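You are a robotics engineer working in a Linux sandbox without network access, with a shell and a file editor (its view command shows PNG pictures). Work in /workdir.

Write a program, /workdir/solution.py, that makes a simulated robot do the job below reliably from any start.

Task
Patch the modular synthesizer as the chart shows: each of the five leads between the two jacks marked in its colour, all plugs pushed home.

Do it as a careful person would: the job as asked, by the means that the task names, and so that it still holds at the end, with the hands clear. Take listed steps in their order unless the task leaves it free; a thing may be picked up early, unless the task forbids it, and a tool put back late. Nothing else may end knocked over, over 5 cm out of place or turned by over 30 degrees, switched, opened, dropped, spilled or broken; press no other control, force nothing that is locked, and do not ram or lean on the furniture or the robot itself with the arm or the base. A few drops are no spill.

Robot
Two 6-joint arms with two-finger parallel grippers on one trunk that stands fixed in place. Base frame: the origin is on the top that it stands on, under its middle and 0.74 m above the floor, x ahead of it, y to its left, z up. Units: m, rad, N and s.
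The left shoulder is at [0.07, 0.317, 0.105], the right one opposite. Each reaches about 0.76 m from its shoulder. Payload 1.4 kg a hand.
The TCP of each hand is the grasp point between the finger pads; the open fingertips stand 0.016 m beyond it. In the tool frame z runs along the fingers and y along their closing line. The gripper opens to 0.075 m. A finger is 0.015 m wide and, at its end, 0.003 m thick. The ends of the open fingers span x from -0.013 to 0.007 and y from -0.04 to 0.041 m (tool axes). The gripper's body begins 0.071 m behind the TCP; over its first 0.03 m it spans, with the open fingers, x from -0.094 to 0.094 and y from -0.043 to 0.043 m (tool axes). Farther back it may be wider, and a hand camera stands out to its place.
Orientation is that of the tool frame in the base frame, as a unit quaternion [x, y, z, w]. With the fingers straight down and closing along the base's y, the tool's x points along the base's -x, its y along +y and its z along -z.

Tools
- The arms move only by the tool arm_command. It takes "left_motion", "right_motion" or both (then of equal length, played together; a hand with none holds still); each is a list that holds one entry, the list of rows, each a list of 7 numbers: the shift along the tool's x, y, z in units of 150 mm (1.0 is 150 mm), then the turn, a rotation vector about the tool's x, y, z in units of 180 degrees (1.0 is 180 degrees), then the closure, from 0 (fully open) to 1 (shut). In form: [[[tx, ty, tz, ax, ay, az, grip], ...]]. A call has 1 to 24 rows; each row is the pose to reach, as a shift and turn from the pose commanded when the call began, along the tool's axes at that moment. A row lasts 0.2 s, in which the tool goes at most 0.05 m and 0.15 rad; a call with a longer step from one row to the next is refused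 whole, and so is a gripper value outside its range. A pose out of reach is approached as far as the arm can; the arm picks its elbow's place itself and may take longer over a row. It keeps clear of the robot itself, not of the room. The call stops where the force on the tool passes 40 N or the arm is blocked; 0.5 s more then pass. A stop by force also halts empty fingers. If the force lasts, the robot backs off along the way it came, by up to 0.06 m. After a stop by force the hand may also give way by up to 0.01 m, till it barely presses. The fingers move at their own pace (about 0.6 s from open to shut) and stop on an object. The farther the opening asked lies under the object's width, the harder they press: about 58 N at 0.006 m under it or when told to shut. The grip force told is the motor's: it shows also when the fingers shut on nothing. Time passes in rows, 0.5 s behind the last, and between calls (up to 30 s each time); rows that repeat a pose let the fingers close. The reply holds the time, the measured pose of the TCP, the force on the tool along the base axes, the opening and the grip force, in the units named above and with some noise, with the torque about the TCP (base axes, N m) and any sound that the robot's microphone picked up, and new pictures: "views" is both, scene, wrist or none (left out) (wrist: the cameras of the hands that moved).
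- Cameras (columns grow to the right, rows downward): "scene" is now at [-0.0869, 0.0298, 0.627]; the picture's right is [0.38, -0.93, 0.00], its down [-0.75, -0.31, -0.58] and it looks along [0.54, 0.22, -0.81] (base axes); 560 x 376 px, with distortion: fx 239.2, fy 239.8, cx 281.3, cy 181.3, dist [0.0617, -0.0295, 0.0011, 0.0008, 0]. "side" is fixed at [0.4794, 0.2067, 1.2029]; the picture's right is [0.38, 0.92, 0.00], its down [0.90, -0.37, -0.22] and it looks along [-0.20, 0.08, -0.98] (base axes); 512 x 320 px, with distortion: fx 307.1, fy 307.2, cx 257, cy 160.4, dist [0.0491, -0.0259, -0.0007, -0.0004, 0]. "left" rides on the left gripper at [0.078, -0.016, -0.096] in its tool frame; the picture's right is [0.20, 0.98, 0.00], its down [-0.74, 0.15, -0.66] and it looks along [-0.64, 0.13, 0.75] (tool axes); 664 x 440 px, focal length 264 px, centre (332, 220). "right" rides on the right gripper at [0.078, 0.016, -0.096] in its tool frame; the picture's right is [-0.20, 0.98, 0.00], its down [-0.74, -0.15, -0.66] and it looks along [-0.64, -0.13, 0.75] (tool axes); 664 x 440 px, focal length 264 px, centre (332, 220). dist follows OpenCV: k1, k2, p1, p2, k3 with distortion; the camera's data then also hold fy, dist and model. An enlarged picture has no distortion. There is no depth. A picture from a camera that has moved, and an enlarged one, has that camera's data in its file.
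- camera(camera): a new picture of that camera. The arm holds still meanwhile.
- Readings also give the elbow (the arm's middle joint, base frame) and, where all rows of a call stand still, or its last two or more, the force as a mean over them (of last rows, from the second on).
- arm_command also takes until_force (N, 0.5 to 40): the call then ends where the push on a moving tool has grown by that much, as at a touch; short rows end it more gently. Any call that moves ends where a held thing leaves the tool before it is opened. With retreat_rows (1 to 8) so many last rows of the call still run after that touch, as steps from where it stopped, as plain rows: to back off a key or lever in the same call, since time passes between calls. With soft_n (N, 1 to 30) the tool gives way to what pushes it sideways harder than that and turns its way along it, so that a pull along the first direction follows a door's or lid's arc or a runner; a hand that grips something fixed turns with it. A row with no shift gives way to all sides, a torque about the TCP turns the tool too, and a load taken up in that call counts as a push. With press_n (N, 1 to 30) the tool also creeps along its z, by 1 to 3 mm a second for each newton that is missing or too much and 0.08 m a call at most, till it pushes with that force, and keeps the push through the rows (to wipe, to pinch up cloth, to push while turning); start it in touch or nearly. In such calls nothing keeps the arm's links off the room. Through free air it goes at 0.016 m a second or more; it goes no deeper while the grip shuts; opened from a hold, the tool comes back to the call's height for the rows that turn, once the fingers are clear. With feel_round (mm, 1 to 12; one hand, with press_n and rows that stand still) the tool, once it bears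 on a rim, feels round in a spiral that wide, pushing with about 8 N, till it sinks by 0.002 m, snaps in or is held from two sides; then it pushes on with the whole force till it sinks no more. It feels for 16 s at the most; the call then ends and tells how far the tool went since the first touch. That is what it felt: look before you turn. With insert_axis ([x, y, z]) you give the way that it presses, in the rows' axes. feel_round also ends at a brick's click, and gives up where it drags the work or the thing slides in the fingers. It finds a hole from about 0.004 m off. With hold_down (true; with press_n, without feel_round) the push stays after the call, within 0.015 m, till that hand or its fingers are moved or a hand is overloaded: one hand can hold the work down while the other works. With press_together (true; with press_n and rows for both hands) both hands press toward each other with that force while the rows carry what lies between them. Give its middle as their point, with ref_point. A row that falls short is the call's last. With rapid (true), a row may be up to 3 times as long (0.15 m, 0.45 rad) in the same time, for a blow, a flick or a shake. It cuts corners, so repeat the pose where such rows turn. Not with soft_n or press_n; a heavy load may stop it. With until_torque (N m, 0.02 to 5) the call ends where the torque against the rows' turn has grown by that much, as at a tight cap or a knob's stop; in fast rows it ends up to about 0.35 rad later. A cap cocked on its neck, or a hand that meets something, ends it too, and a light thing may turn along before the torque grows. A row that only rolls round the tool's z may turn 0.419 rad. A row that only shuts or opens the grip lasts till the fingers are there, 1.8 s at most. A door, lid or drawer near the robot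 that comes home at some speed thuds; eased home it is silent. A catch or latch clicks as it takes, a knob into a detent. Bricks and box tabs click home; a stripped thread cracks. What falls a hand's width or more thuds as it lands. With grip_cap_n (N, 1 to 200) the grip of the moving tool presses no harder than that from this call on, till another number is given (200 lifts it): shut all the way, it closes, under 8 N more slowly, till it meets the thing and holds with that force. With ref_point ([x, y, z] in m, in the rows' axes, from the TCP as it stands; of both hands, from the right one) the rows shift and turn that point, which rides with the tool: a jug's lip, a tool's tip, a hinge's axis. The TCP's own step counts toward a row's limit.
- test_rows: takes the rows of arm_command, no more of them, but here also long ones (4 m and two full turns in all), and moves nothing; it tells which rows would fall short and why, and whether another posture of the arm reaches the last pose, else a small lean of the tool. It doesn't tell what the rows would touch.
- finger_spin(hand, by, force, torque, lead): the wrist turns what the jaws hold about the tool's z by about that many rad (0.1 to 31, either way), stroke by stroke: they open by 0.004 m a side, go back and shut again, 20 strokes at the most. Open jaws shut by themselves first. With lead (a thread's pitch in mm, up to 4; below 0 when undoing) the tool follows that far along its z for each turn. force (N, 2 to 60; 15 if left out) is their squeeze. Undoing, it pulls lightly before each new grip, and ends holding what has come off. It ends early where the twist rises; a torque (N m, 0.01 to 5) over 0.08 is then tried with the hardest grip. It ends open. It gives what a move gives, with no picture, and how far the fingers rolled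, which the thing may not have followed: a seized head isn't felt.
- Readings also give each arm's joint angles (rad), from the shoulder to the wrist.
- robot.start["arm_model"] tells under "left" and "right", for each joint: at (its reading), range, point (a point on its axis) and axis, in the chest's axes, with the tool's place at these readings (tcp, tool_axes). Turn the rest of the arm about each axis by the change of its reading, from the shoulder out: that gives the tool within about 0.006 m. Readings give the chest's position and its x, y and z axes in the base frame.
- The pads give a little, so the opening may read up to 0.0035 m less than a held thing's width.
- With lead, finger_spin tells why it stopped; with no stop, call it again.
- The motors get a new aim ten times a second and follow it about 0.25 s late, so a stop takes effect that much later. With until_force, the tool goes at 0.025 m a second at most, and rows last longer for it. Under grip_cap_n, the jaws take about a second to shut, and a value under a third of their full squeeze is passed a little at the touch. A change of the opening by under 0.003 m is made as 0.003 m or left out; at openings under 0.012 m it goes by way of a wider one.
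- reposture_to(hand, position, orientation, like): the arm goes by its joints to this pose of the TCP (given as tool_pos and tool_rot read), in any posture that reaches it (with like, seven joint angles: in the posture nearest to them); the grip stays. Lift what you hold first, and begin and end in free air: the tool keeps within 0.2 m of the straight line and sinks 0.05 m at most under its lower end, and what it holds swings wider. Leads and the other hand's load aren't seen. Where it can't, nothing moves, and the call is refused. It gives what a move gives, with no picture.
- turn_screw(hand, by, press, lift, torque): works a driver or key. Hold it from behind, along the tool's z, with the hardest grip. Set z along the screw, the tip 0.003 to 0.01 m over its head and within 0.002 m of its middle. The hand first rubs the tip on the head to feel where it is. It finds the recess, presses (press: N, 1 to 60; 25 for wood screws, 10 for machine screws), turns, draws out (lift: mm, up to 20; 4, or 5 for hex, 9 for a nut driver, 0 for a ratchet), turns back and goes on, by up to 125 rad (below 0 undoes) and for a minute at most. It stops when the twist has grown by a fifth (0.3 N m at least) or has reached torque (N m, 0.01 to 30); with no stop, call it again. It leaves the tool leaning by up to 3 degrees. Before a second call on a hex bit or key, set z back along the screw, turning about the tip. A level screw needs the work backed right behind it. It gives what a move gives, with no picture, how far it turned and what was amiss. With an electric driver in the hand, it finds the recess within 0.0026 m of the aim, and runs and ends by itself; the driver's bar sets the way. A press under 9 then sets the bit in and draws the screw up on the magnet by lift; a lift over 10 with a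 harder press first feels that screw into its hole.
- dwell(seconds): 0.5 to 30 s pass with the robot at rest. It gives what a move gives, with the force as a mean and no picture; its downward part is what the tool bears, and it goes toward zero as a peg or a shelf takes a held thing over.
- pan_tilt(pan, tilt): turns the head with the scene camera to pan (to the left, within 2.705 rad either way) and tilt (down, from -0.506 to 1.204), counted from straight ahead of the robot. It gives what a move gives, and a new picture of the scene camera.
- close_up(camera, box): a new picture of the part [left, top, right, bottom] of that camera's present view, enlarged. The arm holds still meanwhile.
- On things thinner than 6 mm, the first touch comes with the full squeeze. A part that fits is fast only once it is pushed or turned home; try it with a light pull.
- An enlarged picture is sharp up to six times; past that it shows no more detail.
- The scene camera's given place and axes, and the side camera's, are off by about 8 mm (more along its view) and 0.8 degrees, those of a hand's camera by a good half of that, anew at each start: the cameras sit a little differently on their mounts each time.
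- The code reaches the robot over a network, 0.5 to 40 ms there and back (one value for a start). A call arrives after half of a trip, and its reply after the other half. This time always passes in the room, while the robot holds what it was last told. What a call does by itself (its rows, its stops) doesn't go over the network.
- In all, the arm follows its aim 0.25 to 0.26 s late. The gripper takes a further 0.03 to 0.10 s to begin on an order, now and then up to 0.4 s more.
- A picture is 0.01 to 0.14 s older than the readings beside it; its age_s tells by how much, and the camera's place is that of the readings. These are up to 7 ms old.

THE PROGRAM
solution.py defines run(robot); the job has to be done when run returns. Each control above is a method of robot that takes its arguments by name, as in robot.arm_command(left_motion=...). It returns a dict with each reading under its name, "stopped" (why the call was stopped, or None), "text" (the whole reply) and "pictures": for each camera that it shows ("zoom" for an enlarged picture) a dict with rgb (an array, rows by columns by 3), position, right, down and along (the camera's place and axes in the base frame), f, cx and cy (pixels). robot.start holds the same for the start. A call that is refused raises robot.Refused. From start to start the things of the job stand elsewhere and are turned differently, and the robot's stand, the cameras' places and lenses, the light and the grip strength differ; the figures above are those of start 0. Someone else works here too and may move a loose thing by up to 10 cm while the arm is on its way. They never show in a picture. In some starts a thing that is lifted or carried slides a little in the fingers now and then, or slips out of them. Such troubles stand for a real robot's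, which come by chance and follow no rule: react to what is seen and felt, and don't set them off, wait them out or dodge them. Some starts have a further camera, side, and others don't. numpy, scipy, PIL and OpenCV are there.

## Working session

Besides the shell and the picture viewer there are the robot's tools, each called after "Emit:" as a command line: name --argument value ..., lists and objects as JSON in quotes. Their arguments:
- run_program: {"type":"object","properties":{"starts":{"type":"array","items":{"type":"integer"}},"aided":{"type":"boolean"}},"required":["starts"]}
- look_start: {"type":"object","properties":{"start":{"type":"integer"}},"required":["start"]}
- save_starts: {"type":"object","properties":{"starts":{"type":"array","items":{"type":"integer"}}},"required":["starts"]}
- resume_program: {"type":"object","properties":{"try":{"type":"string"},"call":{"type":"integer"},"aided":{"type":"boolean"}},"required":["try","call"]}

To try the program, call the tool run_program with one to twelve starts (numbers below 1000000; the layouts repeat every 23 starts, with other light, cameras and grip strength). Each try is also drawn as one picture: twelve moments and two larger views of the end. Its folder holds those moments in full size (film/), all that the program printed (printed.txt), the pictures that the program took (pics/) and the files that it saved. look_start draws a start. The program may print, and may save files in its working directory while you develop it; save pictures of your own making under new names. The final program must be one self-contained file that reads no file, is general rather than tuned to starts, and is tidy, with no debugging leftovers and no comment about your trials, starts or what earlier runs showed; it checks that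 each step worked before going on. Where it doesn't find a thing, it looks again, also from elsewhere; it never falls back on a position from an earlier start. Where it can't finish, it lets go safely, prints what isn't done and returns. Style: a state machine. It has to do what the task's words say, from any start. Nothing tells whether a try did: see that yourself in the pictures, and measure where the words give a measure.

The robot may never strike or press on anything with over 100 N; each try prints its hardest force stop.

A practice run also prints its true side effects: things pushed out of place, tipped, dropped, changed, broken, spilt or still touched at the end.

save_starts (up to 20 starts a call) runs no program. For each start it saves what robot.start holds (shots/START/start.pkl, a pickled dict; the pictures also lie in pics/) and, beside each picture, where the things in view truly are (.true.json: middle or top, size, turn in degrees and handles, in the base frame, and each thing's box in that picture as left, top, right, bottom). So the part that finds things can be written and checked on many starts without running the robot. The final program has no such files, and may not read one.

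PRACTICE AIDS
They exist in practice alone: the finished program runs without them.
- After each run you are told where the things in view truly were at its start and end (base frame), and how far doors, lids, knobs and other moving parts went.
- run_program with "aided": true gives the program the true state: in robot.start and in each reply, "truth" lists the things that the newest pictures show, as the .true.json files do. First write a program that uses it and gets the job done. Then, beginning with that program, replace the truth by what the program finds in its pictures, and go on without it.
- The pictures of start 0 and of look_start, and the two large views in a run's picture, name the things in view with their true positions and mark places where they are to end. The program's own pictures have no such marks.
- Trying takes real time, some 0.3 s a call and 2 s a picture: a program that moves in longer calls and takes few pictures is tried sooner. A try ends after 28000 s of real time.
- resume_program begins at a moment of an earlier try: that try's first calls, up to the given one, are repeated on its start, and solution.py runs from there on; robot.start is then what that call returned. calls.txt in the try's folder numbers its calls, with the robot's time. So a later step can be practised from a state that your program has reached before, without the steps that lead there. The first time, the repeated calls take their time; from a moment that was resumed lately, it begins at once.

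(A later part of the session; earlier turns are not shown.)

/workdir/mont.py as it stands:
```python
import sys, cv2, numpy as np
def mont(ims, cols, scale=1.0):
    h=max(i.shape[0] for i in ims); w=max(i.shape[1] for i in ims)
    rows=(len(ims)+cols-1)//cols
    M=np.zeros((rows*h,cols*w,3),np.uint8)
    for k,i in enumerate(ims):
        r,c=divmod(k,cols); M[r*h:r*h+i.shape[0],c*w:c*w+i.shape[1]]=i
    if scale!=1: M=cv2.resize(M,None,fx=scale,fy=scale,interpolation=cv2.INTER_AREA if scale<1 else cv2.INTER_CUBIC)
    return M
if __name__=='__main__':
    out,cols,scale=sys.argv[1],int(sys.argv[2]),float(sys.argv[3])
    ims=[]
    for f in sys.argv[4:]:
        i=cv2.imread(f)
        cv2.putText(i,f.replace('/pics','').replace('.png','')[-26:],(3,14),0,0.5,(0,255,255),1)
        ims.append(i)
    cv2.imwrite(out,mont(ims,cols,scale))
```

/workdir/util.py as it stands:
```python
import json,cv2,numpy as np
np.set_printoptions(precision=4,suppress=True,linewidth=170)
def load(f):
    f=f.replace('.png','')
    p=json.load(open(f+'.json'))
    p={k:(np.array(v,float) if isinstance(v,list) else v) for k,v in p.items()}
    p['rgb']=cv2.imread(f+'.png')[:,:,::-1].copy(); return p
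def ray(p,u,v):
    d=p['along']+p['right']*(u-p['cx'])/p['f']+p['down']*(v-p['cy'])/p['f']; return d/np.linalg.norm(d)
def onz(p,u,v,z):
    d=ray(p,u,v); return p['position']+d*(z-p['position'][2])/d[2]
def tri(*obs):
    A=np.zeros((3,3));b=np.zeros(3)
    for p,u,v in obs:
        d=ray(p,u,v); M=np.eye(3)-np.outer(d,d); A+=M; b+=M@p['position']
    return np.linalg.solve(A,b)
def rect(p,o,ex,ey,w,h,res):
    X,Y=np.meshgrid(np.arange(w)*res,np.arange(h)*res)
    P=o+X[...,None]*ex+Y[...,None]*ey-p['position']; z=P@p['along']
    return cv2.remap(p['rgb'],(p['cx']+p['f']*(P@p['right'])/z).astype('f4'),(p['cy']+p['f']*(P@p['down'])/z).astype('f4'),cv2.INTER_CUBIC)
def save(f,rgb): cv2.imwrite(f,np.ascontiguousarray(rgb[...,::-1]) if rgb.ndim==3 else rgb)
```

```bash
cd /workdir && cat src/h_job.py dbg.py exp/full.py dev.py tl.sh
```

```text
# ------------------------------------------------------------------ the job

ORDER = ["yellow", "purple", "blue", "red", "green"]
HELD_PITCH = np.radians(12)


class Hitch(Exception):
    """A step did not work out."""


def post(arm, direction, reach, height, tilt):
    """A pose with the hand stretched out from its arm's foot, tipped outwards by `tilt` degrees."""
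    direction = np.radians(direction)
    return Pose(arm.kin.base + reach * heading(direction) + UP * height, hand_rot(direction + np.pi, -np.radians(tilt)))


class Job:
    """The state machine. Each state is a method that returns the next state, or None at the end."""

    def __init__(self, robot):
        self.robot, self.head = robot, Head(robot)
        self.left, self.right = Arm(robot, "left"), Arm(robot, "right")
        self.room = Room([self.left, self.right])
        self.rest = {self.left: post(self.left, 87, 0.36, 0.18, 17), self.right: post(self.right, -15, 0.22, 0.22, 20)}
        self.marked = {}
        self.colour = self.jack = self.plug = self.held = self.grip = self.last_seen = None
        self.arm, self.direct = self.left, False
        self.clutter = np.zeros((0, 3))
        self.tries = 0

    # -- helpers

    def travel(self, arm, goal, held=None):
        path, gap = self.room.route(arm, goal, held)
        if path is None:
            raise Hitch("no way there")
        arm.follow(path, step=0.045, turn=0.145)
        if np.linalg.norm(arm.pose.p - goal.p) > 0.02:
            raise Hitch("the arm did not get there")

    def anchor(self):
        """Where the present lead's other plug is seated, if it is."""
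        for jack, colour in self.room.seated.items():
            if colour == self.colour:
                return self.room.panel.out(jack_place(jack))
        return None

    def touch_down(self, arm, distance):
        """Go along the fingers till their tips bear, about `distance` ahead."""
        ahead = arm.pose.R[:, 2]
        arm.shift(ahead * (distance + 0.004), step=0.008)
        for _ in range(4):
            if (arm.aim.p - arm.pose.p) @ ahead > 0.0045:
                break
            arm.shift(ahead * 0.003)
        arm.shift(-ahead * max((arm.aim.p - arm.pose.p) @ ahead - 0.0025, 0.0))

    def holds_barrel(self, arm):
        return 0.0100 < arm.opening < 0.0165

    def measure_held(self):
        arm = self.left
        view = arm.look(arm.pose.out(self.held.point(0.038)), 3.6)
        view.pose = arm.mount
        return held_plug(view, self.colour)

    def choose_grip(self, plugs):
        """Choose a plug, a hand and a grip; tells whether there is any."""
        best = (np.inf,)
        for arm, direct, extra in ((self.left, True, 0.0), (self.right, False, 1.0), (self.left, False, 1.0)):
            for plug in plugs:
                cost = extra + 2 * (1 - plug.score)
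                if cost < best[0]:
                    effort, grip = best_grip(self.room, arm, plug.middle, plug.axis, direct)
                    best = min(best, (cost + effort, plug, arm, direct, grip), key=lambda option: option[0])
        if best[0] == np.inf:
            return False
        self.plug, self.arm, self.direct, self.grip = best[1:]
        return True

    # -- states

    def survey(self):
        self.travel(self.left, self.rest[self.left])
        self.travel(self.right, self.rest[self.right])
        guess = Pose([0.21, 0.26, PANEL_Z], np.eye(3))
        for centre, radius in (([0.28, 0.26, 0.09], 0.26), ([0.3, 0.26, 0.1], 0.36)):
            view = self.head.look(centre, radius)
            panel, seen = fit_panel(view, search_panel(view, guess, 0.13, 0.25), 0.01)
            reading = read_chart(view, panel) if len(seen) >= 12 else None
            if reading:
                lift = Pose(UP * (PANEL_Z - panel.p[2]), np.eye(3))
                self.room.panel = Pose((lift * panel).p, exp_rot(UP * bearing(panel.R[:, 0])))
                self.room.chart, self.marked = lift * reading[0], reading[1]
                return self.choose_lead
        return None

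    def choose_lead(self):
        for colour in ORDER:
            if any(jack not in self.room.seated for jack in self.marked[colour]):
                if colour != self.colour:
                    self.colour, self.last_seen = colour, None
                self.tries = 0
                return self.search
        return self.finish

    def search(self):
        room, left = self.room, self.left

        def right_side():
            if left.aim.p[1] < 0.25:
                self.travel(left, post(left, 15, 0.24, 0.27, 30))
            centre = [0.3, -0.08, 0] if self.anchor() is None else room.panel.out([0.04, -0.25, -PANEL_Z])
            return self.head.look(centre, 0.24), centre, 0.3

        def left_side(direction, reach, height, tilt):
            self.travel(left, post(left, direction, reach, height, tilt))
            return left.look(), [0.28, 0.62, 0], 0.28

        looks = [right_side, lambda: left_side(55, 0.24, 0.22, 18), lambda: left_side(50, 0.38, 0.2, 22)]
        if self.last_seen is not None and self.last_seen[1] > room.panel.p[1] or self.last_seen is None and self.colour in ("red", "green"):
            looks = looks[1:] + looks[:1]
        for look in looks:
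            view, centre, half = look()
            if self.choose_grip(room.loose_plugs(view, self.colour, centre, half)[:2]):
                return self.approach
        return self.finish

    def approach(self):
        """Come down over the plug, looking again at each stage."""
        self.tries += 1
        if self.tries > 8:
            return self.finish
        arm = self.arm
        if arm is self.left and np.linalg.norm(self.right.aim.p - self.rest[self.right].p) > 0.03:
            self.travel(self.right, self.rest[self.right])
        if arm is self.right and self.left.aim.p[1] < 0.25:
            self.travel(self.left, post(self.left, 15, 0.24, 0.27, 30))
        arm.jaws = WORK_OPENING
        self.travel(arm, hover_pose(arm, self.grip))
        for zoom, half in ((1.5, 0.09), (2.0, 0.04)):
            before = self.grip
            plugs = self.room.loose_plugs(arm.look(self.plug.middle, zoom), self.colour, self.plug.middle, half)
            if half < 0.05:
                plugs = [plug for plug in plugs if np.linalg.norm(plug.middle - self.plug.middle) < 0.02]
            if not self.choose_grip(plugs[:2]):
                arm.go(hover_pose(arm, before))
                return self.search
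            if self.arm is not arm or np.linalg.norm(log_rot(before.R.T @ self.grip.R)) > 0.7:
                arm.go(hover_pose(arm, before))
                return self.approach
            arm.go(backed(self.grip, LOW))
        arm.correct(backed(self.grip, LOW))
        return self.take

    def take(self):
        arm = self.arm
        self.last_seen = self.plug.middle
        self.touch_down(arm, LOW)
        arm.set_jaws(0.0, hold=2, grip_cap_n=200)
        if self.holds_barrel(arm):
            arm.follow([backed(self.grip, LOW), hover_pose(arm, self.grip)], step=0.015)
        if not self.holds_barrel(arm):
            arm.set_jaws(WORK_OPENING)
            arm.follow([backed(self.grip, LOW), hover_pose(arm, self.grip)])
            return self.approach
        held = self.plug.moved(self.grip.inverse())
        self.held = Plug(self.colour, held.middle * [1, 0, 1], held.axis * [1, 0, 1])
        return self.turn_plug if self.direct else self.lay_down

    def lay_down(self):
        arm = self.arm
        plug, drop = best_drop(self.room, arm, self.held, self.anchor(), self.clutter)
        if plug is None:
            plug, drop = self.plug, self.grip
        self.travel(arm, hover_pose(arm, drop), self.held)
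        arm.go(backed(drop, LOW))
        self.touch_down(arm, LOW)
        arm.set_jaws(WORK_OPENING)
        arm.follow([backed(drop, LOW), hover_pose(arm, drop)])
        self.held, self.last_seen, plug.score = None, plug.middle, 1.0
        if arm is self.right:
            self.travel(arm, self.rest[arm])
        return self.approach if self.choose_grip([plug]) else self.search

    def turn_plug(self):
        """Swing the plug in the fingers, against the side of the case, till it points along them."""
        arm, room = self.left, self.room
        for attempt in range(4):
            self.held = self.measure_held()
            if not self.holds_barrel(arm) or self.held.score < 0.4:
                raise Hitch("no plug seen in the hand")
            if pitch_in_hand(self.held) < HELD_PITCH + 0.22:
                return self.carry
            path = pivot_path(room, arm, self.held, self.anchor(), HELD_PITCH - 0.12 * attempt)
            if path is None:
                raise Hitch("no room to turn the plug")
            self.travel(arm, path[0], self.held)
            arm.set_jaws(0.0, grip_cap_n=8)
            arm.follow(path[1:], step=0.005, turn=0.05)
            arm.set_jaws(0.0, hold=1, grip_cap_n=200)
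            self.held = Plug(self.colour, PINCH + [0, 0, 0.004], [np.sin(HELD_PITCH), 0, np.cos(HELD_PITCH)])
            arm.shift(unit((path[0].p - path[1].p)) * 0.035)
        raise Hitch("the plug does not turn")

    def carry(self):
        arm, room = self.left, self.room
        free = [jack for jack in self.marked[self.colour] if jack not in room.seated]
        self.jack = min(free, key=lambda jack: np.linalg.norm(room.panel.out(jack_place(jack)) - arm.pose.p))
        anchor = self.anchor()
        R = best_stance(room, arm, self.held, self.jack, self.last_seen if anchor is None else anchor)
        if R is None:
            raise Hitch("the jack is out of reach")
        self.travel(arm, arm.kin.eased(upright_pose(room.panel, self.held, R, self.jack, 0.06), 0.05), self.held)
        arm.go(upright_pose(room.panel, self.held, R, self.jack, 0.018), step=0.015)
        return self.align

    def align(self):
        arm, panel = self.left, self.room.panel
        held = self.measure_held()
        if held.score > 0.4:
            self.held = held
        for k, height in enumerate((0.009, 0.005, 0.004, 0.004, 0.004, 0.004, 0.004)):
            view = arm.look()
            panel, seen = fit_panel(view, search_panel(view, panel, 0.02, 0.15) if k == 0 else panel, 0.1 if k == 0 else 0.02)
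            if len(seen) < 4:
                raise Hitch("the panel is not seen")
            plug = self.held.moved(panel.inverse() * arm.pose)
            miss = plug.tip - jack_place(self.jack)
            self.miss, self.seen = miss, seen
            if np.hypot(*miss[:2]) < 0.0008 and np.hypot(*plug.axis[:2]) < 0.025 and miss[2] < 0.007:
                break
            arm.correct(upright_pose(panel, self.held, arm.pose.R, self.jack, height))
        self.panel = panel
        return self.push

    def push(self):
        arm, panel = self.left, self.panel
        down = -panel.R[:, 2]

        def depth():
            return -panel.into(arm.pose.out(self.held.tip))[2]

        arm.shift(down * (0.012 - depth()), step=0.003)
        if depth() < 0.005:
            arm.shift(-down * 0.02)
            self.tries += 1
            return self.align if self.tries < 8 else self.finish
        snapped = False
        arm.shift(down * 0.018, step=0.004)
        while not snapped and (arm.aim.p - arm.pose.p) @ down < 0.032 and depth() < SHAFT_LENGTH + 0.008:
            arm.shift(down * 0.006, step=0.003)
            snapped = "snap" in arm.reply["text"]
        arm.shift(-down * max((arm.aim.p - arm.pose.p) @ down - 0.002, 0))
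        self.room.seated[self.jack] = self.colour
        return self.let_go

    def let_go(self):
        arm = self.left
        arm.set_jaws(0.028)
        self.held = None
        up = Pose(arm.aim.p + UP * 0.04, arm.aim.R)
        away = arm.kin.eased(Pose(up.p + UP * 0.07, up.R), 0.05)
        arm.follow([arm.kin.eased(up, 0.05), away], step=0.015)
        return self.choose_lead

    def finish(self):
        for arm in (self.right, self.left):
            self.travel(arm, self.rest[arm])
        return None


def run(robot):
    state = Job(robot).survey
    while state:
        state = state()


np.set_printoptions(precision=4,suppress=True,linewidth=220)
_LOG=open('log.txt','w')
def log(*a):
    print(*a,file=_LOG); _LOG.flush()
def things(r,name): return [t for t in r.get('truth',[]) if t['name']==name]
def extra(a): return [l for l in a.reply['text'].split('\n') if not l.startswith(('left_','right_','chest','head ','time')) and 'joints allow' not in l]
def say(a,tag=''):
    log('   ',a.side[0],tag,'t%.1f'%a.reply['time'],'p',a.pose.p.round(3),'z',a.pose.R[:,2].round(2),'f%d'%np.degrees(bearing(a.pose.R[:,0])),'err',np.round((a.pose.p-a.aim.p)*1e3,1),'F',a.force,'o',a.opening,a.reply[a.side+'_grip_force'],*extra(a))
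def true_panel(c,yaw):
    R=exp_rot(UP*np.radians(yaw+90)); return Pose(np.array([c[0],c[1],PANEL_Z])+R@[-0.028,0,0],R)
def ps(p): return None if p is None else '%s %s ax%s dir%d pitch%d s%.2f'%(p.colour,p.middle.round(4),p.axis.round(2),np.degrees(bearing(p.axis)),np.degrees(pitch_in_hand(p)),p.score)
_N=[0]; _PIC=[0]
class Spy:
    def __init__(s,r): s.r=r; s.start=r.start; s.Refused=r.Refused; s.time=0
    def __getattr__(s,n):
        def f(**k):
            rep=getattr(s.r,n)(**k); _N[0]+=1; s.time=rep.get('time',s.time)
            for c,p in (rep.get('pictures') or {}).items():
                log('      pic call',_N[0],n,k.get('camera',''),*[(t['name'][0],t['centre'],t['tilt']) for t in rep.get('truth',[]) if 'plug' in t['name'] and t['name'].startswith(str(_JOB[0].colour if _JOB else ''))])
            return rep
        return f
_JOB=[]
def _wrap(owner,name,show):
    f=owner[name] if isinstance(owner,dict) else getattr(owner,name)
    def g(*a,**k):
        r=f(*a,**k); show(r,*a,**k); return r
    if isinstance(owner,dict): owner[name]=g
    else: setattr(owner,name,g)
_wrap(Arm,'follow',lambda r,a,*x,**k: say(a,'' if r else 'FAILED'))
_wrap(Room,'loose_plugs',lambda r,*a,**k: log('      loose',[ps(p) for p in r]))
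_wrap(Room,'route',lambda r,*a,**k: log('      route',r[0] and len(r[0]),'gap %.3f'%r[1],'top %.2f'%max(p.p[2] for p in r[0] or [a[2]])))
_wrap(globals(),'held_plug',lambda r,*a,**k: log('      held',ps(r),'tip',r.tip))
_wrap(globals(),'fit_panel',lambda r,*a,**k: log('      panel',r[0].p,np.degrees(log_rot(r[0].R)).round(1),len(r[1])))
_wrap(globals(),'best_drop',lambda r,*a,**k: log('      drop',ps(r[0])))
_wrap(Job,'choose_grip',lambda r,j,*a,**k: log('      grip',r and (j.arm.side,j.direct,ps(j.plug),j.grip.R[:,2].round(2),int(np.degrees(bearing(j.grip.R[:,0]))))))
_wrap(Job,'align',lambda r,j: log('      miss',(j.miss*1e3).round(1)))
def drive(job,state,until=None,hook=None):
    import traceback
    _JOB[:]=[job]
    while state:
        log('==',state.__name__,job.colour,'call',_N[0],'t%.0f'%job.robot.time)
        name=state.__name__
        try: state=state()
        except Hitch as e:
            log('HITCH',e); print('HITCH',name,job.colour,e)
            if not hasattr(job,'recover'): return
            state=job.recover
        if hook: hook(job,name)
        if until and until(job,name): break
    print('seated',len(job.room.seated),'t',job.robot.time)
def peek(job,name):
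    if name=='let_go':
        job.head.look(job.room.panel.out([0.03,0,0.04]),0.24)
def run(robot):
    job=Job(Spy(robot)); drive(job,job.survey,hook=peek)
import glob,json,time,pickle,sys
for _f in sorted(glob.glob('/workdir/src/*.py')): exec(compile(open(_f).read(),_f,'exec'))
from util import load,save
from mont import mont
def V(f): return View(load(f))
def true_panel(c,yaw):
    R=exp_rot(UP*np.radians(yaw+90)); return Pose(np.array([c[0],c[1],PANEL_Z])+R@[-0.028,0,0],R)
def draw(v,plugs,im=None):
    im=v.rgb.copy() if im is None else im
    for p in plugs:
        fr=p.frame(v.pose.p)
        for o in (BARREL,SHAFT,BOOT):
            h=silhouette(v,fr,o,10)[3]
            cv2.polylines(im,[np.round(h*8).astype(np.int32)],True,(0,255,255),1,cv2.LINE_AA,3)
        u=v.project(p.middle); cv2.putText(im,'%.2f'%p.score,(int(u[0])+12,int(u[1])),0,0.4,(255,255,255),1)
    return im
#!/bin/bash
# latest run dir
ls -d runs/* | tail -1
```

```bash
cd /workdir && ls runs | tail -20 && ls runs/013_start2 runs/013_start2/film | head -60 && cut -c1-220 runs/013_start2/log.txt | head -90
```

```text
003_start0
004_start0
005_start2
006_start2
007_start2
008_start2
009_start2
010_start2
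011_start2
012_start0
012_start1
012_start10
012_start12
012_start18
012_start3
012_start5
012_start8
013_start0
013_start2
runs/013_start2:
calls.txt
film
film.png
log.txt
pics
printed.txt
solution.py

runs/013_start2/film:
00_0s.png
01_11s.png
02_28s.png
03_44s.png
04_64s.png
05_82s.png
06_94s.png
07_107s.png
08_128s.png
09_153s.png
10_180s.png
11_207s.png
== survey None call 0 t0
      route 9 gap 0.118 top 0.18
    l  t4.3 p [0.081 0.658 0.18 ] z [ 0.02  0.29 -0.96] f-93 err [ 1.7 -1.3  0.1] F [ 0.2 -4.8 -3. ] o 0.0751 0.0
      route 12 gap 0.085 top 0.22
    r  t7.3 p [ 0.274 -0.356  0.221] z [ 0.33 -0.09 -0.94] f164 err [1.1 1.  0.6] F [ 1.2 -0.5  1.5] o 0.0751 0.1
      pic call 3 pan_tilt 
      pic call 4 close_up scene
      panel [0.2094 0.2032 0.0715] [-0.1  0.2 -1. ] 15
== choose_lead None call 4 t9
== search yellow call 4 t9
      pic call 5 pan_tilt  ('y', [0.252, -0.172, 0.007], 90) ('y', [0.286, -0.194, 0.007], 90)
      pic call 6 close_up scene ('y', [0.252, -0.172, 0.007], 90) ('y', [0.286, -0.194, 0.007], 90)
      loose ['yellow [ 0.2808 -0.2015  0.0067] ax[0.56 0.83 0.  ] dir55 pitch89 s0.56', 'yellow [ 0.2473 -0.1792  0.0068] ax[0.55 0.84 0.  ] dir56 pitch89 s0.48']
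      grip ('left', True, 'yellow [ 0.2473 -0.1792  0.0068] ax[0.55 0.84 0.  ] dir56 pitch89 s0.48', array([ 0.02, -0.22, -0.98]), 55)
== approach yellow call 6 t11
      route 72 gap 0.030 top 0.19
    l  t27.9 p [ 0.248 -0.162  0.082] z [ 0.02 -0.22 -0.97] f55 err [ 0.6 -2.2  1.1] F [-0.6 -1.4  2. ] o 0.0337 0.1
      pic call 10 close_up left ('y', [0.252, -0.172, 0.007], 90) ('y', [0.286, -0.194, 0.007], 90)
      loose ['yellow [ 0.2501 -0.182   0.0103] ax[ 0.58  0.81 -0.04] dir54 pitch93 s0.81', 'yellow [ 0.2814 -0.2137  0.0012] ax[0.49 0.87 0.01] dir60 pitch89 s0.56']
      grip ('left', True, 'yellow [ 0.2501 -0.182   0.0103] ax[ 0.58  0.81 -0.04] dir54 pitch93 s0.81', array([ 0.01, -0.22, -0.98]), 53)
    l  t29.0 p [ 0.251 -0.172  0.042] z [ 0.01 -0.22 -0.98] f53 err [-0.3  0.5  2.8] F [-1.3  3.1 -1.1] o 0.0337 0.1
      pic call 12 close_up left ('y', [0.252, -0.172, 0.007], 90) ('y', [0.286, -0.194, 0.007], 90)
      loose ['yellow [ 0.2509 -0.182   0.0107] ax[ 0.58  0.82 -0.04] dir54 pitch94 s0.90', 'yellow [ 0.2844 -0.209   0.0056] ax[ 0.56  0.83 -0.  ] dir55 pitch90 s0.53']
      grip ('left', True, 'yellow [ 0.2509 -0.182   0.0107] ax[ 0.58  0.82 -0.04] dir54 pitch94 s0.90', array([ 0.01, -0.22, -0.98]), 53)
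    l  t29.9 p [ 0.252 -0.172  0.039] z [ 0.01 -0.22 -0.98] f53 err [-0.8  0.6 -0. ] F [ 0.5 -0.4  1.2] o 0.0337 0.1
    l  t30.7 p [ 0.252 -0.173  0.04 ] z [ 0.01 -0.22 -0.98] f53 err [-1.   0.7  0.9] F [ 0.   1.3 -0.6] o 0.0337 0.1
== take yellow call 14 t31
    l  t32.0 p [ 0.253 -0.179  0.024] z [ 0.02 -0.23 -0.97] f53 err [-0.4  0.7 10. ] F [-0.6 -0.8  4.8] o 0.0337 0.2
    l  t32.7 p [ 0.252 -0.179  0.024] z [ 0.01 -0.23 -0.97] f53 err [-1.  -1.1  3.5] F [ 2.5 -6.3  2.6] o 0.0337 0.1
    l  t34.1 p [ 0.253 -0.178  0.024] z [ 0.02 -0.23 -0.97] f53 err [-0.3  0.1  2.9] F [ 0.1 -1.8  1.9] o 0.0126 52.9
    l FAILED t36.1 p [ 0.249 -0.165  0.077] z [ 0.01 -0.21 -0.98] f53 err [0. 0. 0.] F [-0.4 -1.2  0.4] o 0.0 36.3 stopped in row 5 (left hand): the held thing left the tool; the commanded pose is now the measured one
    l  t37.0 p [ 0.25  -0.165  0.077] z [ 0.01 -0.21 -0.98] f53 err [0.2 0.1 0. ] F [-0.1 -0.2  0.3] o 0.0329 0.2
    l  t38.4 p [ 0.251 -0.163  0.075] z [ 0.01 -0.21 -0.98] f53 err [-0.7  0.7 -5.9] F [ 0.1  1.2 -1.8] o 0.0329 0.1
== approach yellow call 20 t38
      route 1 gap 0.053 top 0.08
    l  t39.1 p [ 0.251 -0.163  0.075] z [ 0.01 -0.21 -0.98] f53 err [-0.8  0.6 -6. ] F [-0.7 -0.7 -1.2] o 0.0329 0.0
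      pic call 22 close_up left ('y', [0.255, -0.163, 0.007], 90) ('y', [0.286, -0.194, 0.007], 90)
      loose ['yellow [ 0.2529 -0.1723  0.0114] ax[ 0.59  0.8  -0.03] dir53 pitch92 s0.85', 'yellow [ 0.2809 -0.215   0.0012] ax[ 0.5   0.87 -0.  ] dir59 pitch90 s0.62']
      grip ('left', True, 'yellow [ 0.2529 -0.1723  0.0114] ax[ 0.59  0.8  -0.03] dir53 pitch92 s0.85', array([ 0.11, -0.08, -0.99]), 53)
    l  t40.4 p [ 0.252 -0.168  0.039] z [ 0.11 -0.08 -0.99] f53 err [ 0.4 -0.2 -0.1] F [-1.2  7.4 -1.4] o 0.0329 0.0
      pic call 24 close_up left ('y', [0.255, -0.163, 0.007], 90) ('y', [0.286, -0.194, 0.007], 90)
      loose ['yellow [ 0.2517 -0.1722  0.0119] ax[ 0.59  0.8  -0.04] dir53 pitch93 s0.98']
      grip ('left', True, 'yellow [ 0.2517 -0.1722  0.0119] ax[ 0.59  0.8  -0.04] dir53 pitch93 s0.98', array([ 0.11, -0.08, -0.99]), 53)
    l  t41.2 p [ 0.252 -0.168  0.04 ] z [ 0.11 -0.09 -0.99] f53 err [ 1.7 -0.4  0.8] F [0.6 0.7 0.2] o 0.0329 0.1
    l  t42.0 p [ 0.25  -0.167  0.038] z [ 0.11 -0.08 -0.99] f53 err [ 1.2  0.3 -0.5] F [-0.7  0.6 -0.6] o 0.0329 0.0
== take yellow call 26 t42
    l  t43.3 p [ 0.25  -0.168  0.023] z [ 0.11 -0.08 -0.99] f54 err [-1.4  1.1 10.4] F [-0.4 -3.3  4.3] o 0.0329 0.0
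    l  t44.2 p [ 0.252 -0.169  0.022] z [ 0.11 -0.08 -0.99] f53 err [ 0.8 -0.6  2.1] F [-2.3  8.6 -2. ] o 0.0329 0.2
    l  t45.5 p [ 0.25  -0.169  0.023] z [ 0.11 -0.08 -0.99] f53 err [-0.2 -0.7  2.6] F [0.1 2.2 1. ] o 0.0126 52.4
    l  t47.2 p [ 0.247 -0.164  0.081] z [ 0.12 -0.13 -0.98] f53 err [ 1.8 -0.3 -0.2] F [ 1.8 -7.1  0.4] o 0.0126 53.0
== turn_plug yellow call 30 t47
      pic call 31 close_up left ('y', [0.252, -0.159, 0.064], 88) ('y', [0.289, -0.196, 0.007], 90)
      held yellow [-0.0015  0.0026  0.0125] ax[1.   0.03 0.04] dir1 pitch87 s0.78 tip [0.046  0.0038 0.0145]
      route 22 gap 0.019 top 0.10
    l  t52.5 p [ 0.262 -0.016  0.085] z [-0.01 -0.56 -0.83] f88 err [-1.3  0.1 -1.6] F [ 2.4 -3.5  0.7] o 0.0126 53.1
    l  t53.7 p [ 0.261 -0.016  0.084] z [-0.01 -0.56 -0.83] f88 err [-1.9  0.4 -2.7] F [ 0.7 -0.6  0.9] o 0.0129 10.8
    l  t57.3 p [0.265 0.03  0.115] z [-0.01 -0.44 -0.9 ] f87 err [  0.9 -14.9   5.3] F [-1.2 -1.2  0.1] o 0.0133 10.3
    l  t58.2 p [0.265 0.031 0.115] z [-0.01 -0.43 -0.9 ] f88 err [  1.2 -14.4   5. ] F [-1.7 -1.5  0.3] o 0.0126 52.6
    l  t59.1 p [0.264 0.008 0.11 ] z [-0.   -0.38 -0.92] f88 err [ 0.2 -2.1  0.2] F [0.3 0.1 0.1] o 0.0126 53.6
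      pic call 37 close_up left ('y', [0.264, 0.004, 0.088], 21) ('y', [0.3, -0.158, 0.008], 82)
      held yellow [-0.0046  0.0031  0.016 ] ax[ 0.71 -0.01  0.71] dir0 pitch45 s0.82 tip [0.0291 0.0027 0.0495]
      route 3 gap 0.015 top 0.11
    l  t60.5 p [ 0.262 -0.002  0.104] z [-0.   -0.26 -0.97] f88 err [-1.1  0.2  0.3] F [-1.3  3.5 -1.2] o 0.0126 52.6
    l  t61.8 p [ 0.261 -0.002  0.104] z [-0.   -0.26 -0.97] f88 err [-1.5  0.   0.2] F [-0.4  0.1 -1. ] o 0.0129 11.7
    l  t64.5 p [0.263 0.033 0.114] z [-0.01 -0.31 -0.95] f88 err [ -0.4 -15.    1.1] F [-0.2 -3.5  1.4] o 0.0133 10.7
    l  t65.4 p [0.263 0.033 0.114] z [-0.01 -0.31 -0.95] f88 err [ -0.4 -15.    1.1] F [-0.6 -3.1 -0.2] o 0.0126 53.3
    l  t66.5 p [0.262 0.013 0.112] z [-0.   -0.26 -0.96] f89 err [-0.6  0.5 -0.5] F [-2.4  4.2 -2.3] o 0.0126 52.9
      pic call 43 close_up left ('y', [0.262, 0.008, 0.089], 18) ('y', [0.299, -0.158, 0.008], 82)
      held yellow [-0.0042  0.0027  0.0153] ax[0.47 0.01 0.88] dir1 pitch27 s0.78 tip [0.0179 0.0033 0.0573]
      route 1 gap 0.019 top 0.11
    l  t67.4 p [0.262 0.01  0.11 ] z [-0.01 -0.26 -0.96] f88 err [-0.7 -0.5  1.5] F [ 2.7 -2.4  0.7] o 0.0126 52.2
    l  t68.2 p [0.263 0.011 0.109] z [-0.01 -0.26 -0.97] f88 err [-0.4  0.5  0.9] F [-0.5  0.8  0.1] o 0.0129 11.6
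    l  t70.7 p [0.263 0.036 0.111] z [-0.01 -0.31 -0.95] f88 err [ -0.7 -15.1   0.5] F [ 1.1 -3.6  1.1] o 0.0129 11.4
    l  t71.7 p [0.263 0.036 0.111] z [-0.01 -0.31 -0.95] f88 err [ -0.7 -15.    0.4] F [-0.2 -4.6  0.5] o 0.0126 53.1
    l  t72.6 p [0.262 0.016 0.11 ] z [-0.01 -0.26 -0.97] f89 err [-1.5  0.7 -0.8] F [-2.   3.5 -2.1] o 0.0126 52.8
      pic call 49 close_up left ('y', [0.262, 0.01, 0.086], 15) ('y', [0.303, -0.146, 0.008], 82)
      held yellow [-0.0044  0.0027  0.0151] ax[0.41 0.01 0.91] dir1 pitch24 s0.77 tip [0.0153 0.0033 0.0583]
== carry yellow call 49 t73
      route 17 gap 0.018 top 0.19
    l  t76.8 p [0.204 0.212 0.186] z [ 0.11 -0.39 -0.91] f108 err [0.1 0.1 0. ] F [0.8 0.2 0. ] o 0.0126 53.2
    l  t78.0 p [0.203 0.214 0.144] z [ 0.11 -0.39 -0.91] f108 err [-1.1  1.4  0.1] F [ 0.9 -0.9  0.9] o 0.0126 53.1
== g yellow call 51 t78
      pic call 52 close_up left ('y', [0.205, 0.206, 0.122], 6) ('y', [0.295, -0.045, 0.011], 76)
      held yellow [-0.0039  0.0025  0.0141] ax[0.42 0.02 0.91] dir2 pitch24 s0.77 tip [0.0159 0.0033 0.0573]
      pic call 53 camera left ('y', [0.205, 0.205, 0.122], 6) ('y', [0.295, -0.045, 0.011], 76)
      panel [0.2148 0.2035 0.0659] [-1.4  0.5 -3.1] 9
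    l  t79.0 p [0.211 0.213 0.134] z [ 0.11 -0.42 -0.9 ] f108 err [-0.5  0.9  0.3] F [-0.5 -0.1  0.4] o 0.0126 52.5
      pic call 55 camera left ('y', [0.213, 0.204, 0.113], 4) ('y', [0.295, -0.045, 0.011], 78)
      panel [0.2152 0.2045 0.0659] [-1.4  0.5 -2.9] 9
    l  t80.0 p [0.211 0.214 0.129] z [ 0.11 -0.42 -0.9 ] f109 err [-0.3  0.7  0. ] F [ 0.2 -0.7  1.7] o 0.0126 53.0
```

View /workdir/start0/pics/000_scene.png

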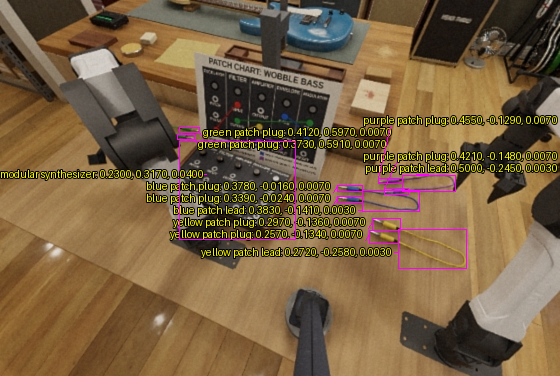

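```bash
cd /workdir && cut -c1-220 runs/013_start2/log.txt | sed -n 91,150p; ls runs/013_start2/pics | head -40
```

```text
      pic call 57 camera left ('y', [0.213, 0.206, 0.108], 5) ('y', [0.295, -0.045, 0.01], 78)
      panel [0.2153 0.2045 0.0661] [-1.4  0.4 -2.8] 9
      miss [ 0.2 -0.1  4.6]
== push yellow call 57 t80
    l  t81.9 p [0.212 0.212 0.115] z [ 0.11 -0.43 -0.9 ] f108 err [ 1.2 -1.4  2.5] F [-0.1  0.7  3.2] o 0.0126 53.0
    l  t83.4 p [0.211 0.212 0.109] z [ 0.13 -0.44 -0.89] f108 err [ 0.2 -0.3 14.5] F [-3.9  2.9 15. ] o 0.0126 53.0
    l  t84.5 p [0.21  0.212 0.108] z [ 0.14 -0.44 -0.89] f109 err [-0.5 -0.4 19.5] F [-2.8  6.2 18.1] o 0.0126 53.3
    l  t85.7 p [0.21  0.212 0.107] z [ 0.14 -0.44 -0.89] f109 err [-0.5 -0.2 24.5] F [-4.1  4.7 23.9] o 0.0126 53.2
    l  t86.8 p [0.209 0.212 0.105] z [ 0.14 -0.45 -0.88] f109 err [-1.7  0.2 28.3] F [-5.9  9.6 28.2] o 0.0126 52.7
    l  t88.0 p [0.209 0.212 0.104] z [ 0.15 -0.45 -0.88] f109 err [-1.9  0.3 33.1] F [-7.6  9.9 33.3] o 0.0126 53.0
    l  t88.9 p [0.211 0.213 0.107] z [ 0.12 -0.44 -0.89] f108 err [-0.2 -0.   5.2] F [-4.5  1.9  3.8] o 0.0126 53.2
== let_go yellow call 64 t89
    l  t90.2 p [0.211 0.213 0.107] z [ 0.12 -0.44 -0.89] f108 err [-0.2  0.1  5.3] F [-0.3  0.1 -0.6] o 0.0274 0.0
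    l  t92.4 p [0.211 0.213 0.211] z [ 0.13 -0.44 -0.89] f108 err [ 0.3  0.6 -1.1] F [-1.4 -2.  -3.4] o 0.0274 0.0
      pic call 67 pan_tilt  ('y', [0.213, 0.204, 0.088], 1) ('y', [0.295, -0.045, 0.008], 82)
      pic call 68 close_up scene ('y', [0.213, 0.204, 0.088], 1) ('y', [0.295, -0.045, 0.008], 82)
== choose_lead yellow call 68 t94
== search yellow call 68 t94
      route 14 gap 0.095 top 0.27
    l  t99.5 p [0.291 0.362 0.269] z [ 0.48  0.13 -0.87] f-165 err [-1.1 -0.5 -0.6] F [-0.4 -0.3 -0.4] o 0.0274 0.1
      pic call 70 pan_tilt  ('y', [0.213, 0.204, 0.088], 1) ('y', [0.295, -0.045, 0.008], 82)
      pic call 71 close_up scene ('y', [0.213, 0.204, 0.088], 1) ('y', [0.295, -0.045, 0.008], 82)
      loose ['yellow [ 0.2929 -0.0362  0.0066] ax[ 0.56 -0.83 -0.03] dir-56 pitch92 s0.60']
      grip ('right', False, 'yellow [ 0.2929 -0.0362  0.0066] ax[ 0.56 -0.83 -0.03] dir-56 pitch92 s0.60', array([ 0.,  0., -1.]), 123)
== approach yellow call 71 t101
      route 15 gap 0.051 top 0.21
    r  t105.8 p [ 0.292 -0.034  0.084] z [-0.  0. -1.] f123 err [0.2 0.1 3.2] F [-1.  -1.5 -0.7] o 0.0329 0.0
      pic call 73 close_up right ('y', [0.213, 0.204, 0.088], 1) ('y', [0.295, -0.045, 0.008], 82)
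      loose ['yellow [ 0.2883 -0.028   0.0128] ax[ 0.64 -0.77 -0.08] dir-50 pitch96 s0.81']
      grip ('right', False, 'yellow [ 0.2883 -0.028   0.0128] ax[ 0.64 -0.77 -0.08] dir-50 pitch96 s0.81', array([ 0.,  0., -1.]), 129)
    r  t107.0 p [ 0.289 -0.024  0.042] z [ 0.    0.01 -1.  ] f128 err [2.4 1.4 3.5] F [0.4 0.5 1.2] o 0.0329 0.0
      pic call 75 close_up right ('y', [0.213, 0.204, 0.088], 1) ('y', [0.295, -0.045, 0.008], 82)
      loose ['yellow [ 0.2877 -0.0278  0.0152] ax[ 0.61 -0.77 -0.19] dir-51 pitch106 s0.87']
      grip ('right', False, 'yellow [ 0.2877 -0.0278  0.0152] ax[ 0.61 -0.77 -0.19] dir-51 pitch106 s0.87', array([ 0.,  0., -1.]), 128)
    r  t108.0 p [ 0.288 -0.024  0.042] z [-0.  0. -1.] f128 err [1.7 1.8 0.9] F [-0.7 -0.9 -0.2] o 0.0329 0.1
    r  t108.8 p [ 0.285 -0.026  0.04 ] z [-0.01 -0.01 -1.  ] f128 err [ 0.9  0.8 -0.4] F [ 1.2  0.  -0.7] o 0.0329 0.1
== take yellow call 77 t109
    r  t110.1 p [ 0.285 -0.026  0.02 ] z [ 0.  0. -1.] f128 err [1.2 1.1 5.7] F [ 0.3 -0.4  5.2] o 0.0326 0.1
    r  t110.8 p [ 0.285 -0.026  0.02 ] z [ 0.  0. -1.] f128 err [0.9 1.2 2.8] F [ 0.7 -0.2  2.4] o 0.0329 0.0
    r  t112.2 p [ 0.285 -0.026  0.02 ] z [ 0.  0. -1.] f128 err [1.3 1.2 2.5] F [-0.2 -0.3  1.5] o 0.0126 53.2
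    r  t113.7 p [ 0.286 -0.027  0.082] z [-0.01 -0.01 -1.  ] f128 err [ 0.7 -1.3 -2.4] F [-2.2 -1.6 -3.6] o 0.0126 53.6
== lay_down yellow call 81 t114
      drop None
      route 1 gap 0.042 top 0.08
    r  t115.1 p [ 0.286 -0.026  0.082] z [-0.01 -0.01 -1.  ] f128 err [ 0.2 -0.9 -2.5] F [ 0.6 -0.1 -0.5] o 0.0126 53.3
    r  t116.0 p [ 0.287 -0.024  0.043] z [-0. -0. -1.] f128 err [1.1 1.1 2.1] F [0.9 0.1 1.6] o 0.0126 52.4
    r  t117.4 p [ 0.286 -0.024  0.02 ] z [-0. -0. -1.] f128 err [0.6 1.2 4.8] F [-0.4 -0.9  3.1] o 0.0126 53.0
    r  t118.1 p [ 0.287 -0.025  0.02 ] z [-0. -0. -1.] f128 err [1.  0.7 2.9] F [1.4 0.1 0.9] o 0.0126 52.6
    r  t119.1 p [ 0.282 -0.029  0.021] z [-0.02 -0.01 -1.  ] f128 err [-4.3 -3.1  3.2] F [-0.3 -0.1  2.6] o 0.0326 0.1
    r  t120.2 p [ 0.285 -0.025  0.083] z [-0.01 -0.   -1.  ] f128 err [-1.   0.4 -1.3] F [-1.6 -1.3 -1.9] o 0.0326 0.0
      route 16 gap 0.062 top 0.22
    r  t124.0 p [ 0.275 -0.355  0.221] z [ 0.33 -0.09 -0.94] f165 err [2.3 2.2 1. ] F [ 0.5  1.2 -0.6] o 0.0326 0.1
      grip ('right', False, 'yellow [ 0.2877 -0.0278  0.0152] ax[ 0.61 -0.77 -0.19] dir-51 pitch106 s1.00', array([ 0.,  0., -1.]), 128)
== approach yellow call 88 t124
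      route 16 gap 0.042 top 0.21
    r  t127.9 p [ 0.285 -0.027  0.085] z [-0.01  0.   -1.  ] f128 err [-0.4 -1.9  0.7] F [-2.1 -3.3 -1.1] o 0.0326 0.1
      pic call 90 close_up right ('y', [0.213, 0.204, 0.088], 1) ('y', [0.303, -0.047, 0.011], 76)
      loose ['yellow [ 0.2989 -0.0343  0.0147] ax[ 0.7  -0.71 -0.05] dir-45 pitch93 s0.62']
      grip ('right', False, 'yellow [ 0.2989 -0.0343  0.0147] ax[ 0.7  -0.71 -0.05] dir-45 pitch93 s0.62', array([ 0.,  0., -1.]), 134)
    r  t129.2 p [ 0.296 -0.032  0.042] z [-0.  0. -1.] f134 err [-1.2  0.   1.1] F [ 0.5 -0.1  1.4] o 0.0326 0.0
000_left.json
000_left.png
000_right.json
000_right.png
000_scene.json
000_scene.png
000_side.json
000_side.png
004_scene.json
004_scene.png
005_zoom.json
005_zoom.png
006_scene.json
006_scene.png
007_zoom.json
007_zoom.png
014_zoom.json
014_zoom.png
016_zoom.json
016_zoom.png
028_zoom.json
028_zoom.png
030_zoom.json
030_zoom.png
038_zoom.json
038_zoom.png
046_zoom.json
046_zoom.png
053_zoom.json
053_zoom.png
060_zoom.json
060_zoom.png
064_zoom.json
064_zoom.png
065_left.json
065_left.png
067_left.json
067_left.png
069_left.json
069_left.png
```

```bash
cd /workdir && python3 mont.py v/a.png 2 1.0 runs/013_start2/pics/064_zoom.png runs/013_start2/pics/069_left.png; ls runs/013_start2/pics | sed -n 41,60p; cat runs/013_start2/printed.txt | head -20; cat runs/013_start2/calls.txt | sed -n 55,68p | cut -c1-250
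```

```text
081_scene.json
081_scene.png
082_zoom.json
082_zoom.png
085_scene.json
085_scene.png
086_zoom.json
086_zoom.png
088_zoom.json
088_zoom.png
091_zoom.json
091_zoom.png
109_zoom.json
109_zoom.png
111_zoom.json
111_zoom.png
131_zoom.json
131_zoom.png
135_zoom.json
135_zoom.png
solution.py:869: RuntimeWarning: invalid value encountered in arcsin
  skew, pitch = abs(np.arcsin(y)), np.arctan2(x, z)
HITCH turn_plug yellow the plug does not turn
55 79.1 s camera
56 80.0 s arm_command
57 80.0 s camera
58 81.9 s arm_command
59 83.4 s arm_command
60 84.5 s arm_command
61 85.7 s arm_command
62 86.8 s arm_command
63 88.0 s arm_command
64 88.9 s arm_command
65 90.2 s arm_command
66 92.4 s arm_command
67 94.0 s pan_tilt
68 94.1 s close_up
```

View /workdir/v/a.png

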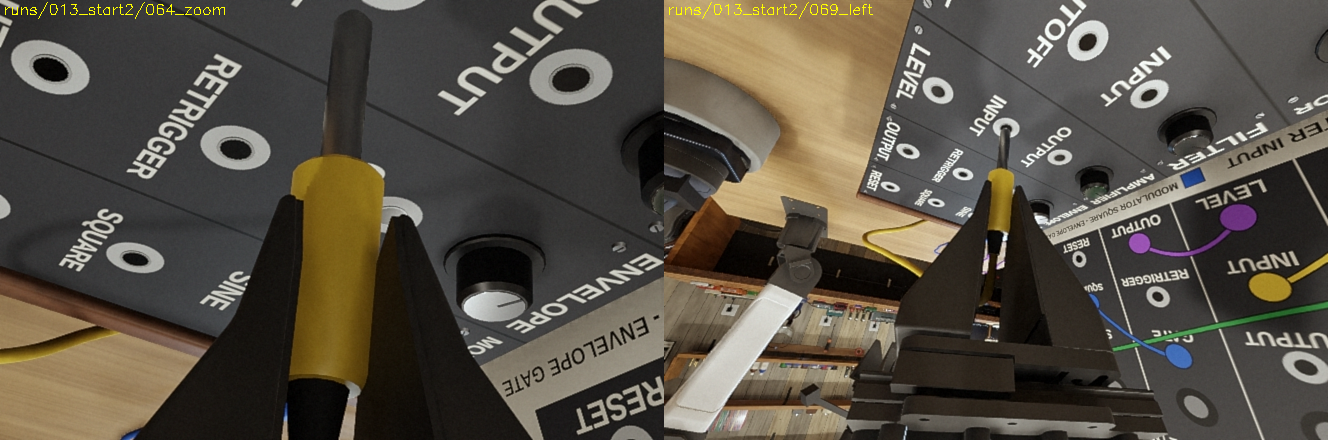

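```bash
cd /workdir && ls runs/011_start2 runs/010_start2; tail -32 runs/011_start2/printed.txt | cut -c1-260; grep -n "== push" -A16 runs/013_start0/log.txt | head -24 | cut -c1-260
```

```text
runs/010_start2:
calls.txt
film
film.png
pics
printed.txt
solution.py

runs/011_start2:
calls.txt
film
film.png
pics
printed.txt
solution.py
[-0.0024  0.0026  0.0184] [0.2547 0.0039 0.967 ] 0.7586206896551724
   tip [ 0.4 -4.5 10.5] tilt [-0.1  1.2] 12 [([0.257, 0.262, 0.115], 2)]
h t38.5 p [0.2535 0.27   0.1396] err [ 0.1 -1.   0.4] [ 0.3 -0.1  0.1] F [ 0.5 -0.5  1. ] open 0.0126 53.3
   tip [ 0.9 -1.   9.5] tilt [-0.1  0.4] 12 [([0.258, 0.266, 0.115], 1)]
h t39.5 p [0.2518 0.2724 0.1341] err [-0.7 -0.   0.4] [ 0.5  0.1 -0.3] F [ 1.1 -1.3  1.8] open 0.0126 53.2
   tip [-1.3  1.   3.8] tilt [-0.3  0.2] 13 [([0.256, 0.268, 0.109], 2)]
h t40.4 p [0.2527 0.2716 0.1327] err [-0.6  0.  -0.2] [ 0.2 -0.1 -0.3] F [ 0.  -0.8  0.3] open 0.0126 52.9
   tip [ 0.1 -0.4  2.7] tilt [ 0.2 -0.4] 12 [([0.257, 0.267, 0.108], 1)]
h t41.4 p [0.2528 0.2713 0.1322] err [-0.6 -0.3 -1. ] [-0.1 -0.  -0.3] F [ 0.  -0.1 -0.7] open 0.0126 53.2
   tip [ 0.1 -0.2  2. ] tilt [ 0.  -0.3] 12 [([0.257, 0.267, 0.107], 1)]
d t42.6 p [0.254  0.2713 0.128 ] err [ 0.7 -0.1 -0.2] [-0.2 -0.1 -0.4] F [0.4 0.1 1.2] open 0.0126 53.1
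d t43.5 p [0.2541 0.2708 0.1233] err [ 0.8 -0.5  0.1] [-0.3 -0.2 -0.3] F [0.7 1.1 1.4] open 0.0126 53.3
   tip [ 1.9 -0.8 -6.9] tilt [ 0.2 -0.5] 12 [([0.258, 0.266, 0.098], 1)]
d t44.7 p [0.2543 0.2706 0.1184] err [ 1.  -0.6  0.2] [-0.3 -0.2 -0.3] F [ 1.  -0.2  0.9] open 0.0126 53.1
d t45.6 p [0.2542 0.2707 0.1163] err [ 1.  -0.4  3.1] [-0.3 -0.2 -0.3] F [1.  0.1 4.4] open 0.0126 52.8
   tip [  1.8  -1.1 -13.7] tilt [ 0.2 -0.5] 13 [([0.259, 0.266, 0.092], 1)]
d t46.8 p [0.2537 0.2703 0.1125] err [ 0.5 -0.7  4.3] [-0.4 -0.6 -0.3] F [-0.5  0.   3.9] open 0.0126 53.1
d t47.8 p [0.2537 0.2709 0.1099] err [0.5 0.  6.7] [-0.3 -0.7 -0.2] F [-0.3 -0.3  7.1] open 0.0126 53.5
   tip [  1.9  -0.8 -19.7] tilt [ 0.7 -0.5] 13 [([0.258, 0.266, 0.085], 1)]
d t48.9 p [0.2532 0.2704 0.1083] err [ 0.1 -0.4 10.1] [-0.4 -0.8 -0.2] F [-1.4  1.2  9.9] open 0.0126 53.4
d t49.9 p [0.2533 0.2703 0.1044] err [ 0.2 -0.4 11.2] [-0.3 -0.9 -0. ] F [-0.5  0.9 12.3] open 0.0126 53.3
   tip [  1.8  -1.2 -25.1] tilt [ 1.  -0.5] 13 [([0.258, 0.266, 0.08], 0)]
d t51.0 p [0.253  0.2702 0.1002] err [-0.1 -0.4 12. ] [-0.4 -1.2 -0. ] F [-2.6  0.5 12.7] open 0.0126 52.9
d t52.0 p [0.2529 0.2702 0.0976] err [-0.1 -0.3 14.4] [-0.3 -1.2  0.1] F [-2.9  0.5 14.8] open 0.0126 52.8 heard: snap
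   tip [  2.   -1.3 -31.9] tilt [ 1.2 -0.5] 13 [([0.258, 0.266, 0.074], 0)]
d t53.2 p [0.253  0.2701 0.0965] err [-0.  -0.3 18.3] [-0.3 -1.5  0.3] F [-3.2  0.6 18.8] open 0.0126 52.8
d t54.1 p [0.2529 0.2698 0.0954] err [-0.1 -0.5 22.2] [-0.4 -1.5  0.2] F [-3.2  2.7 22.4] open 0.0126 53.2
   tip [  2.7  -1.5 -31.6] tilt [ 2.1 -0.7] 13 [([0.258, 0.266, 0.074], 0)]
d t55.3 p [0.2528 0.2698 0.0949] err [-0.1 -0.4 26.7] [-0.5 -1.9  0.3] F [-4.3  2.2 26.1] open 0.0126 52.9
d t56.2 p [0.2512 0.2701 0.0931] err [-1.6  0.  29.9] [-0.5 -2.   0.4] F [-4.8  2.4 30.1] open 0.0126 53.5
   tip [  3.6  -1.7 -32.2] tilt [ 3.  -0.8] 12 [([0.258, 0.266, 0.074], 0)]
60:== push yellow call 33 t52
61-    l  t54.5 p [0.2   0.322 0.12 ] z [ 0.29 -0.14 -0.95] f156 err [ 0.4 -1.4  6. ] F [-2.2 -0.8  5. ] o 0.0123 57.8
62-    l  t56.0 p [0.198 0.322 0.116] z [ 0.31 -0.14 -0.94] f156 err [-1.7 -1.9 20.3] F [-3.9 -0.7 21.7] o 0.0123 57.9
63-    l  t56.9 p [0.196 0.322 0.114] z [ 0.32 -0.14 -0.94] f156 err [-3.3 -2.1 23.5] F [-7.4 -1.6 25.9] o 0.0123 58.0
64-    l  t57.8 p [0.196 0.322 0.112] z [ 0.33 -0.13 -0.94] f156 err [-3.9 -2.6 28.1] F [-8.  -1.3 31.1] o 0.0123 58.3
65-    l FAILED t59.0 p [0.196 0.322 0.115] z [ 0.33 -0.13 -0.93] f156 err [0. 0. 0.] F [-0.2 -1.1  1.1] o 0.0123 58.5 stops so far: 1, the hardest at 40 N stopped in row 2 (left hand): the force on the tool passed its limit at 40 N (the readings are from afte
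66-    l  t60.1 p [0.196 0.322 0.114] z [ 0.34 -0.13 -0.93] f156 err [-0.2  0.1  4.3] F [-1.9 -0.8  9.2] o 0.0123 57.9 stops so far: 1, the hardest at 40 N
67-    l  t61.1 p [0.195 0.322 0.11 ] z [ 0.35 -0.13 -0.93] f156 err [-0.7  0.2  6.5] F [-3.3 -0.5 12. ] o 0.0123 58.4 stops so far: 1, the hardest at 40 N
68-    l  t62.0 p [0.195 0.322 0.108] z [ 0.35 -0.13 -0.93] f156 err [-0.7 -0.3 10.8] F [-5.1  0.  17. ] o 0.0123 57.4 stops so far: 1, the hardest at 40 N
69-    l  t62.9 p [0.195 0.322 0.106] z [ 0.35 -0.13 -0.93] f156 err [-1.  -0.3 14.8] F [-7.  -0.1 20.8] o 0.0123 57.9 stops so far: 1, the hardest at 40 N
70-    l FAILED t63.9 p [0.195 0.322 0.105] z [ 0.36 -0.13 -0.92] f156 err [0. 0. 0.] F [-6.9  0.  21. ] o 0.0123 58.0 left hand out of reach, approached as far as the arm can: row 2 (row 2: the arm would meet the robot's body; short by 0.003 m and 0.0 rad) st
71-    l FAILED t64.8 p [0.195 0.322 0.105] z [ 0.36 -0.13 -0.92] f156 err [0. 0. 0.] F [-6.6  0.4 22.2] o 0.0123 58.7 left hand out of reach, approached as far as the arm can: row 2 (row 2: the arm would meet the robot's body; short by 0.006 m and 0.0 rad) st
72-    l FAILED t65.7 p [0.195 0.322 0.105] z [ 0.36 -0.13 -0.92] f156 err [0. 0. 0.] F [-5.9 -0.4 21. ] o 0.0123 58.2 left hand out of reach, approached as far as the arm can: row 2 (row 2: the arm would meet the robot's body; short by 0.006 m and 0.0 rad) st
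73-    l FAILED t66.4 p [0.195 0.322 0.105] z [ 0.36 -0.13 -0.92] f156 err [0. 0. 0.] F [-6.1 -0.5 20.9] o 0.0123 58.4 left hand out of reach, approached as far as the arm can: row 1 (row 1: the arm would meet the robot's body; short by 0.003 m and 0.0 rad) st
74-    l FAILED t67.2 p [0.195 0.322 0.105] z [ 0.36 -0.13 -0.92] f156 err [0. 0. 0.] F [-6.5  0.1 20.9] o 0.0123 58.1 left hand out of reach, approached as far as the arm can: row 1 (row 1: the arm would meet the robot's body; short by 0.003 m and 0.0 rad) st
75-    l FAILED t68.1 p [0.195 0.322 0.105] z [ 0.36 -0.13 -0.92] f156 err [0. 0. 0.] F [-5.6 -0.1 21.2] o 0.0123 58.1 left hand out of reach, approached as far as the arm can: row 2 (row 2: the arm would meet the robot's body; short by 0.006 m and 0.0 rad) st
76-    l FAILED t69.0 p [0.195 0.322 0.105] z [ 0.36 -0.13 -0.92] f156 err [0. 0. 0.] F [-6.  -0.1 20.7] o 0.0123 58.0 left hand out of reach, approached as far as the arm can: row 2 (row 2: the arm would meet the robot's body; short by 0.005 m and 0.0 rad) st
```

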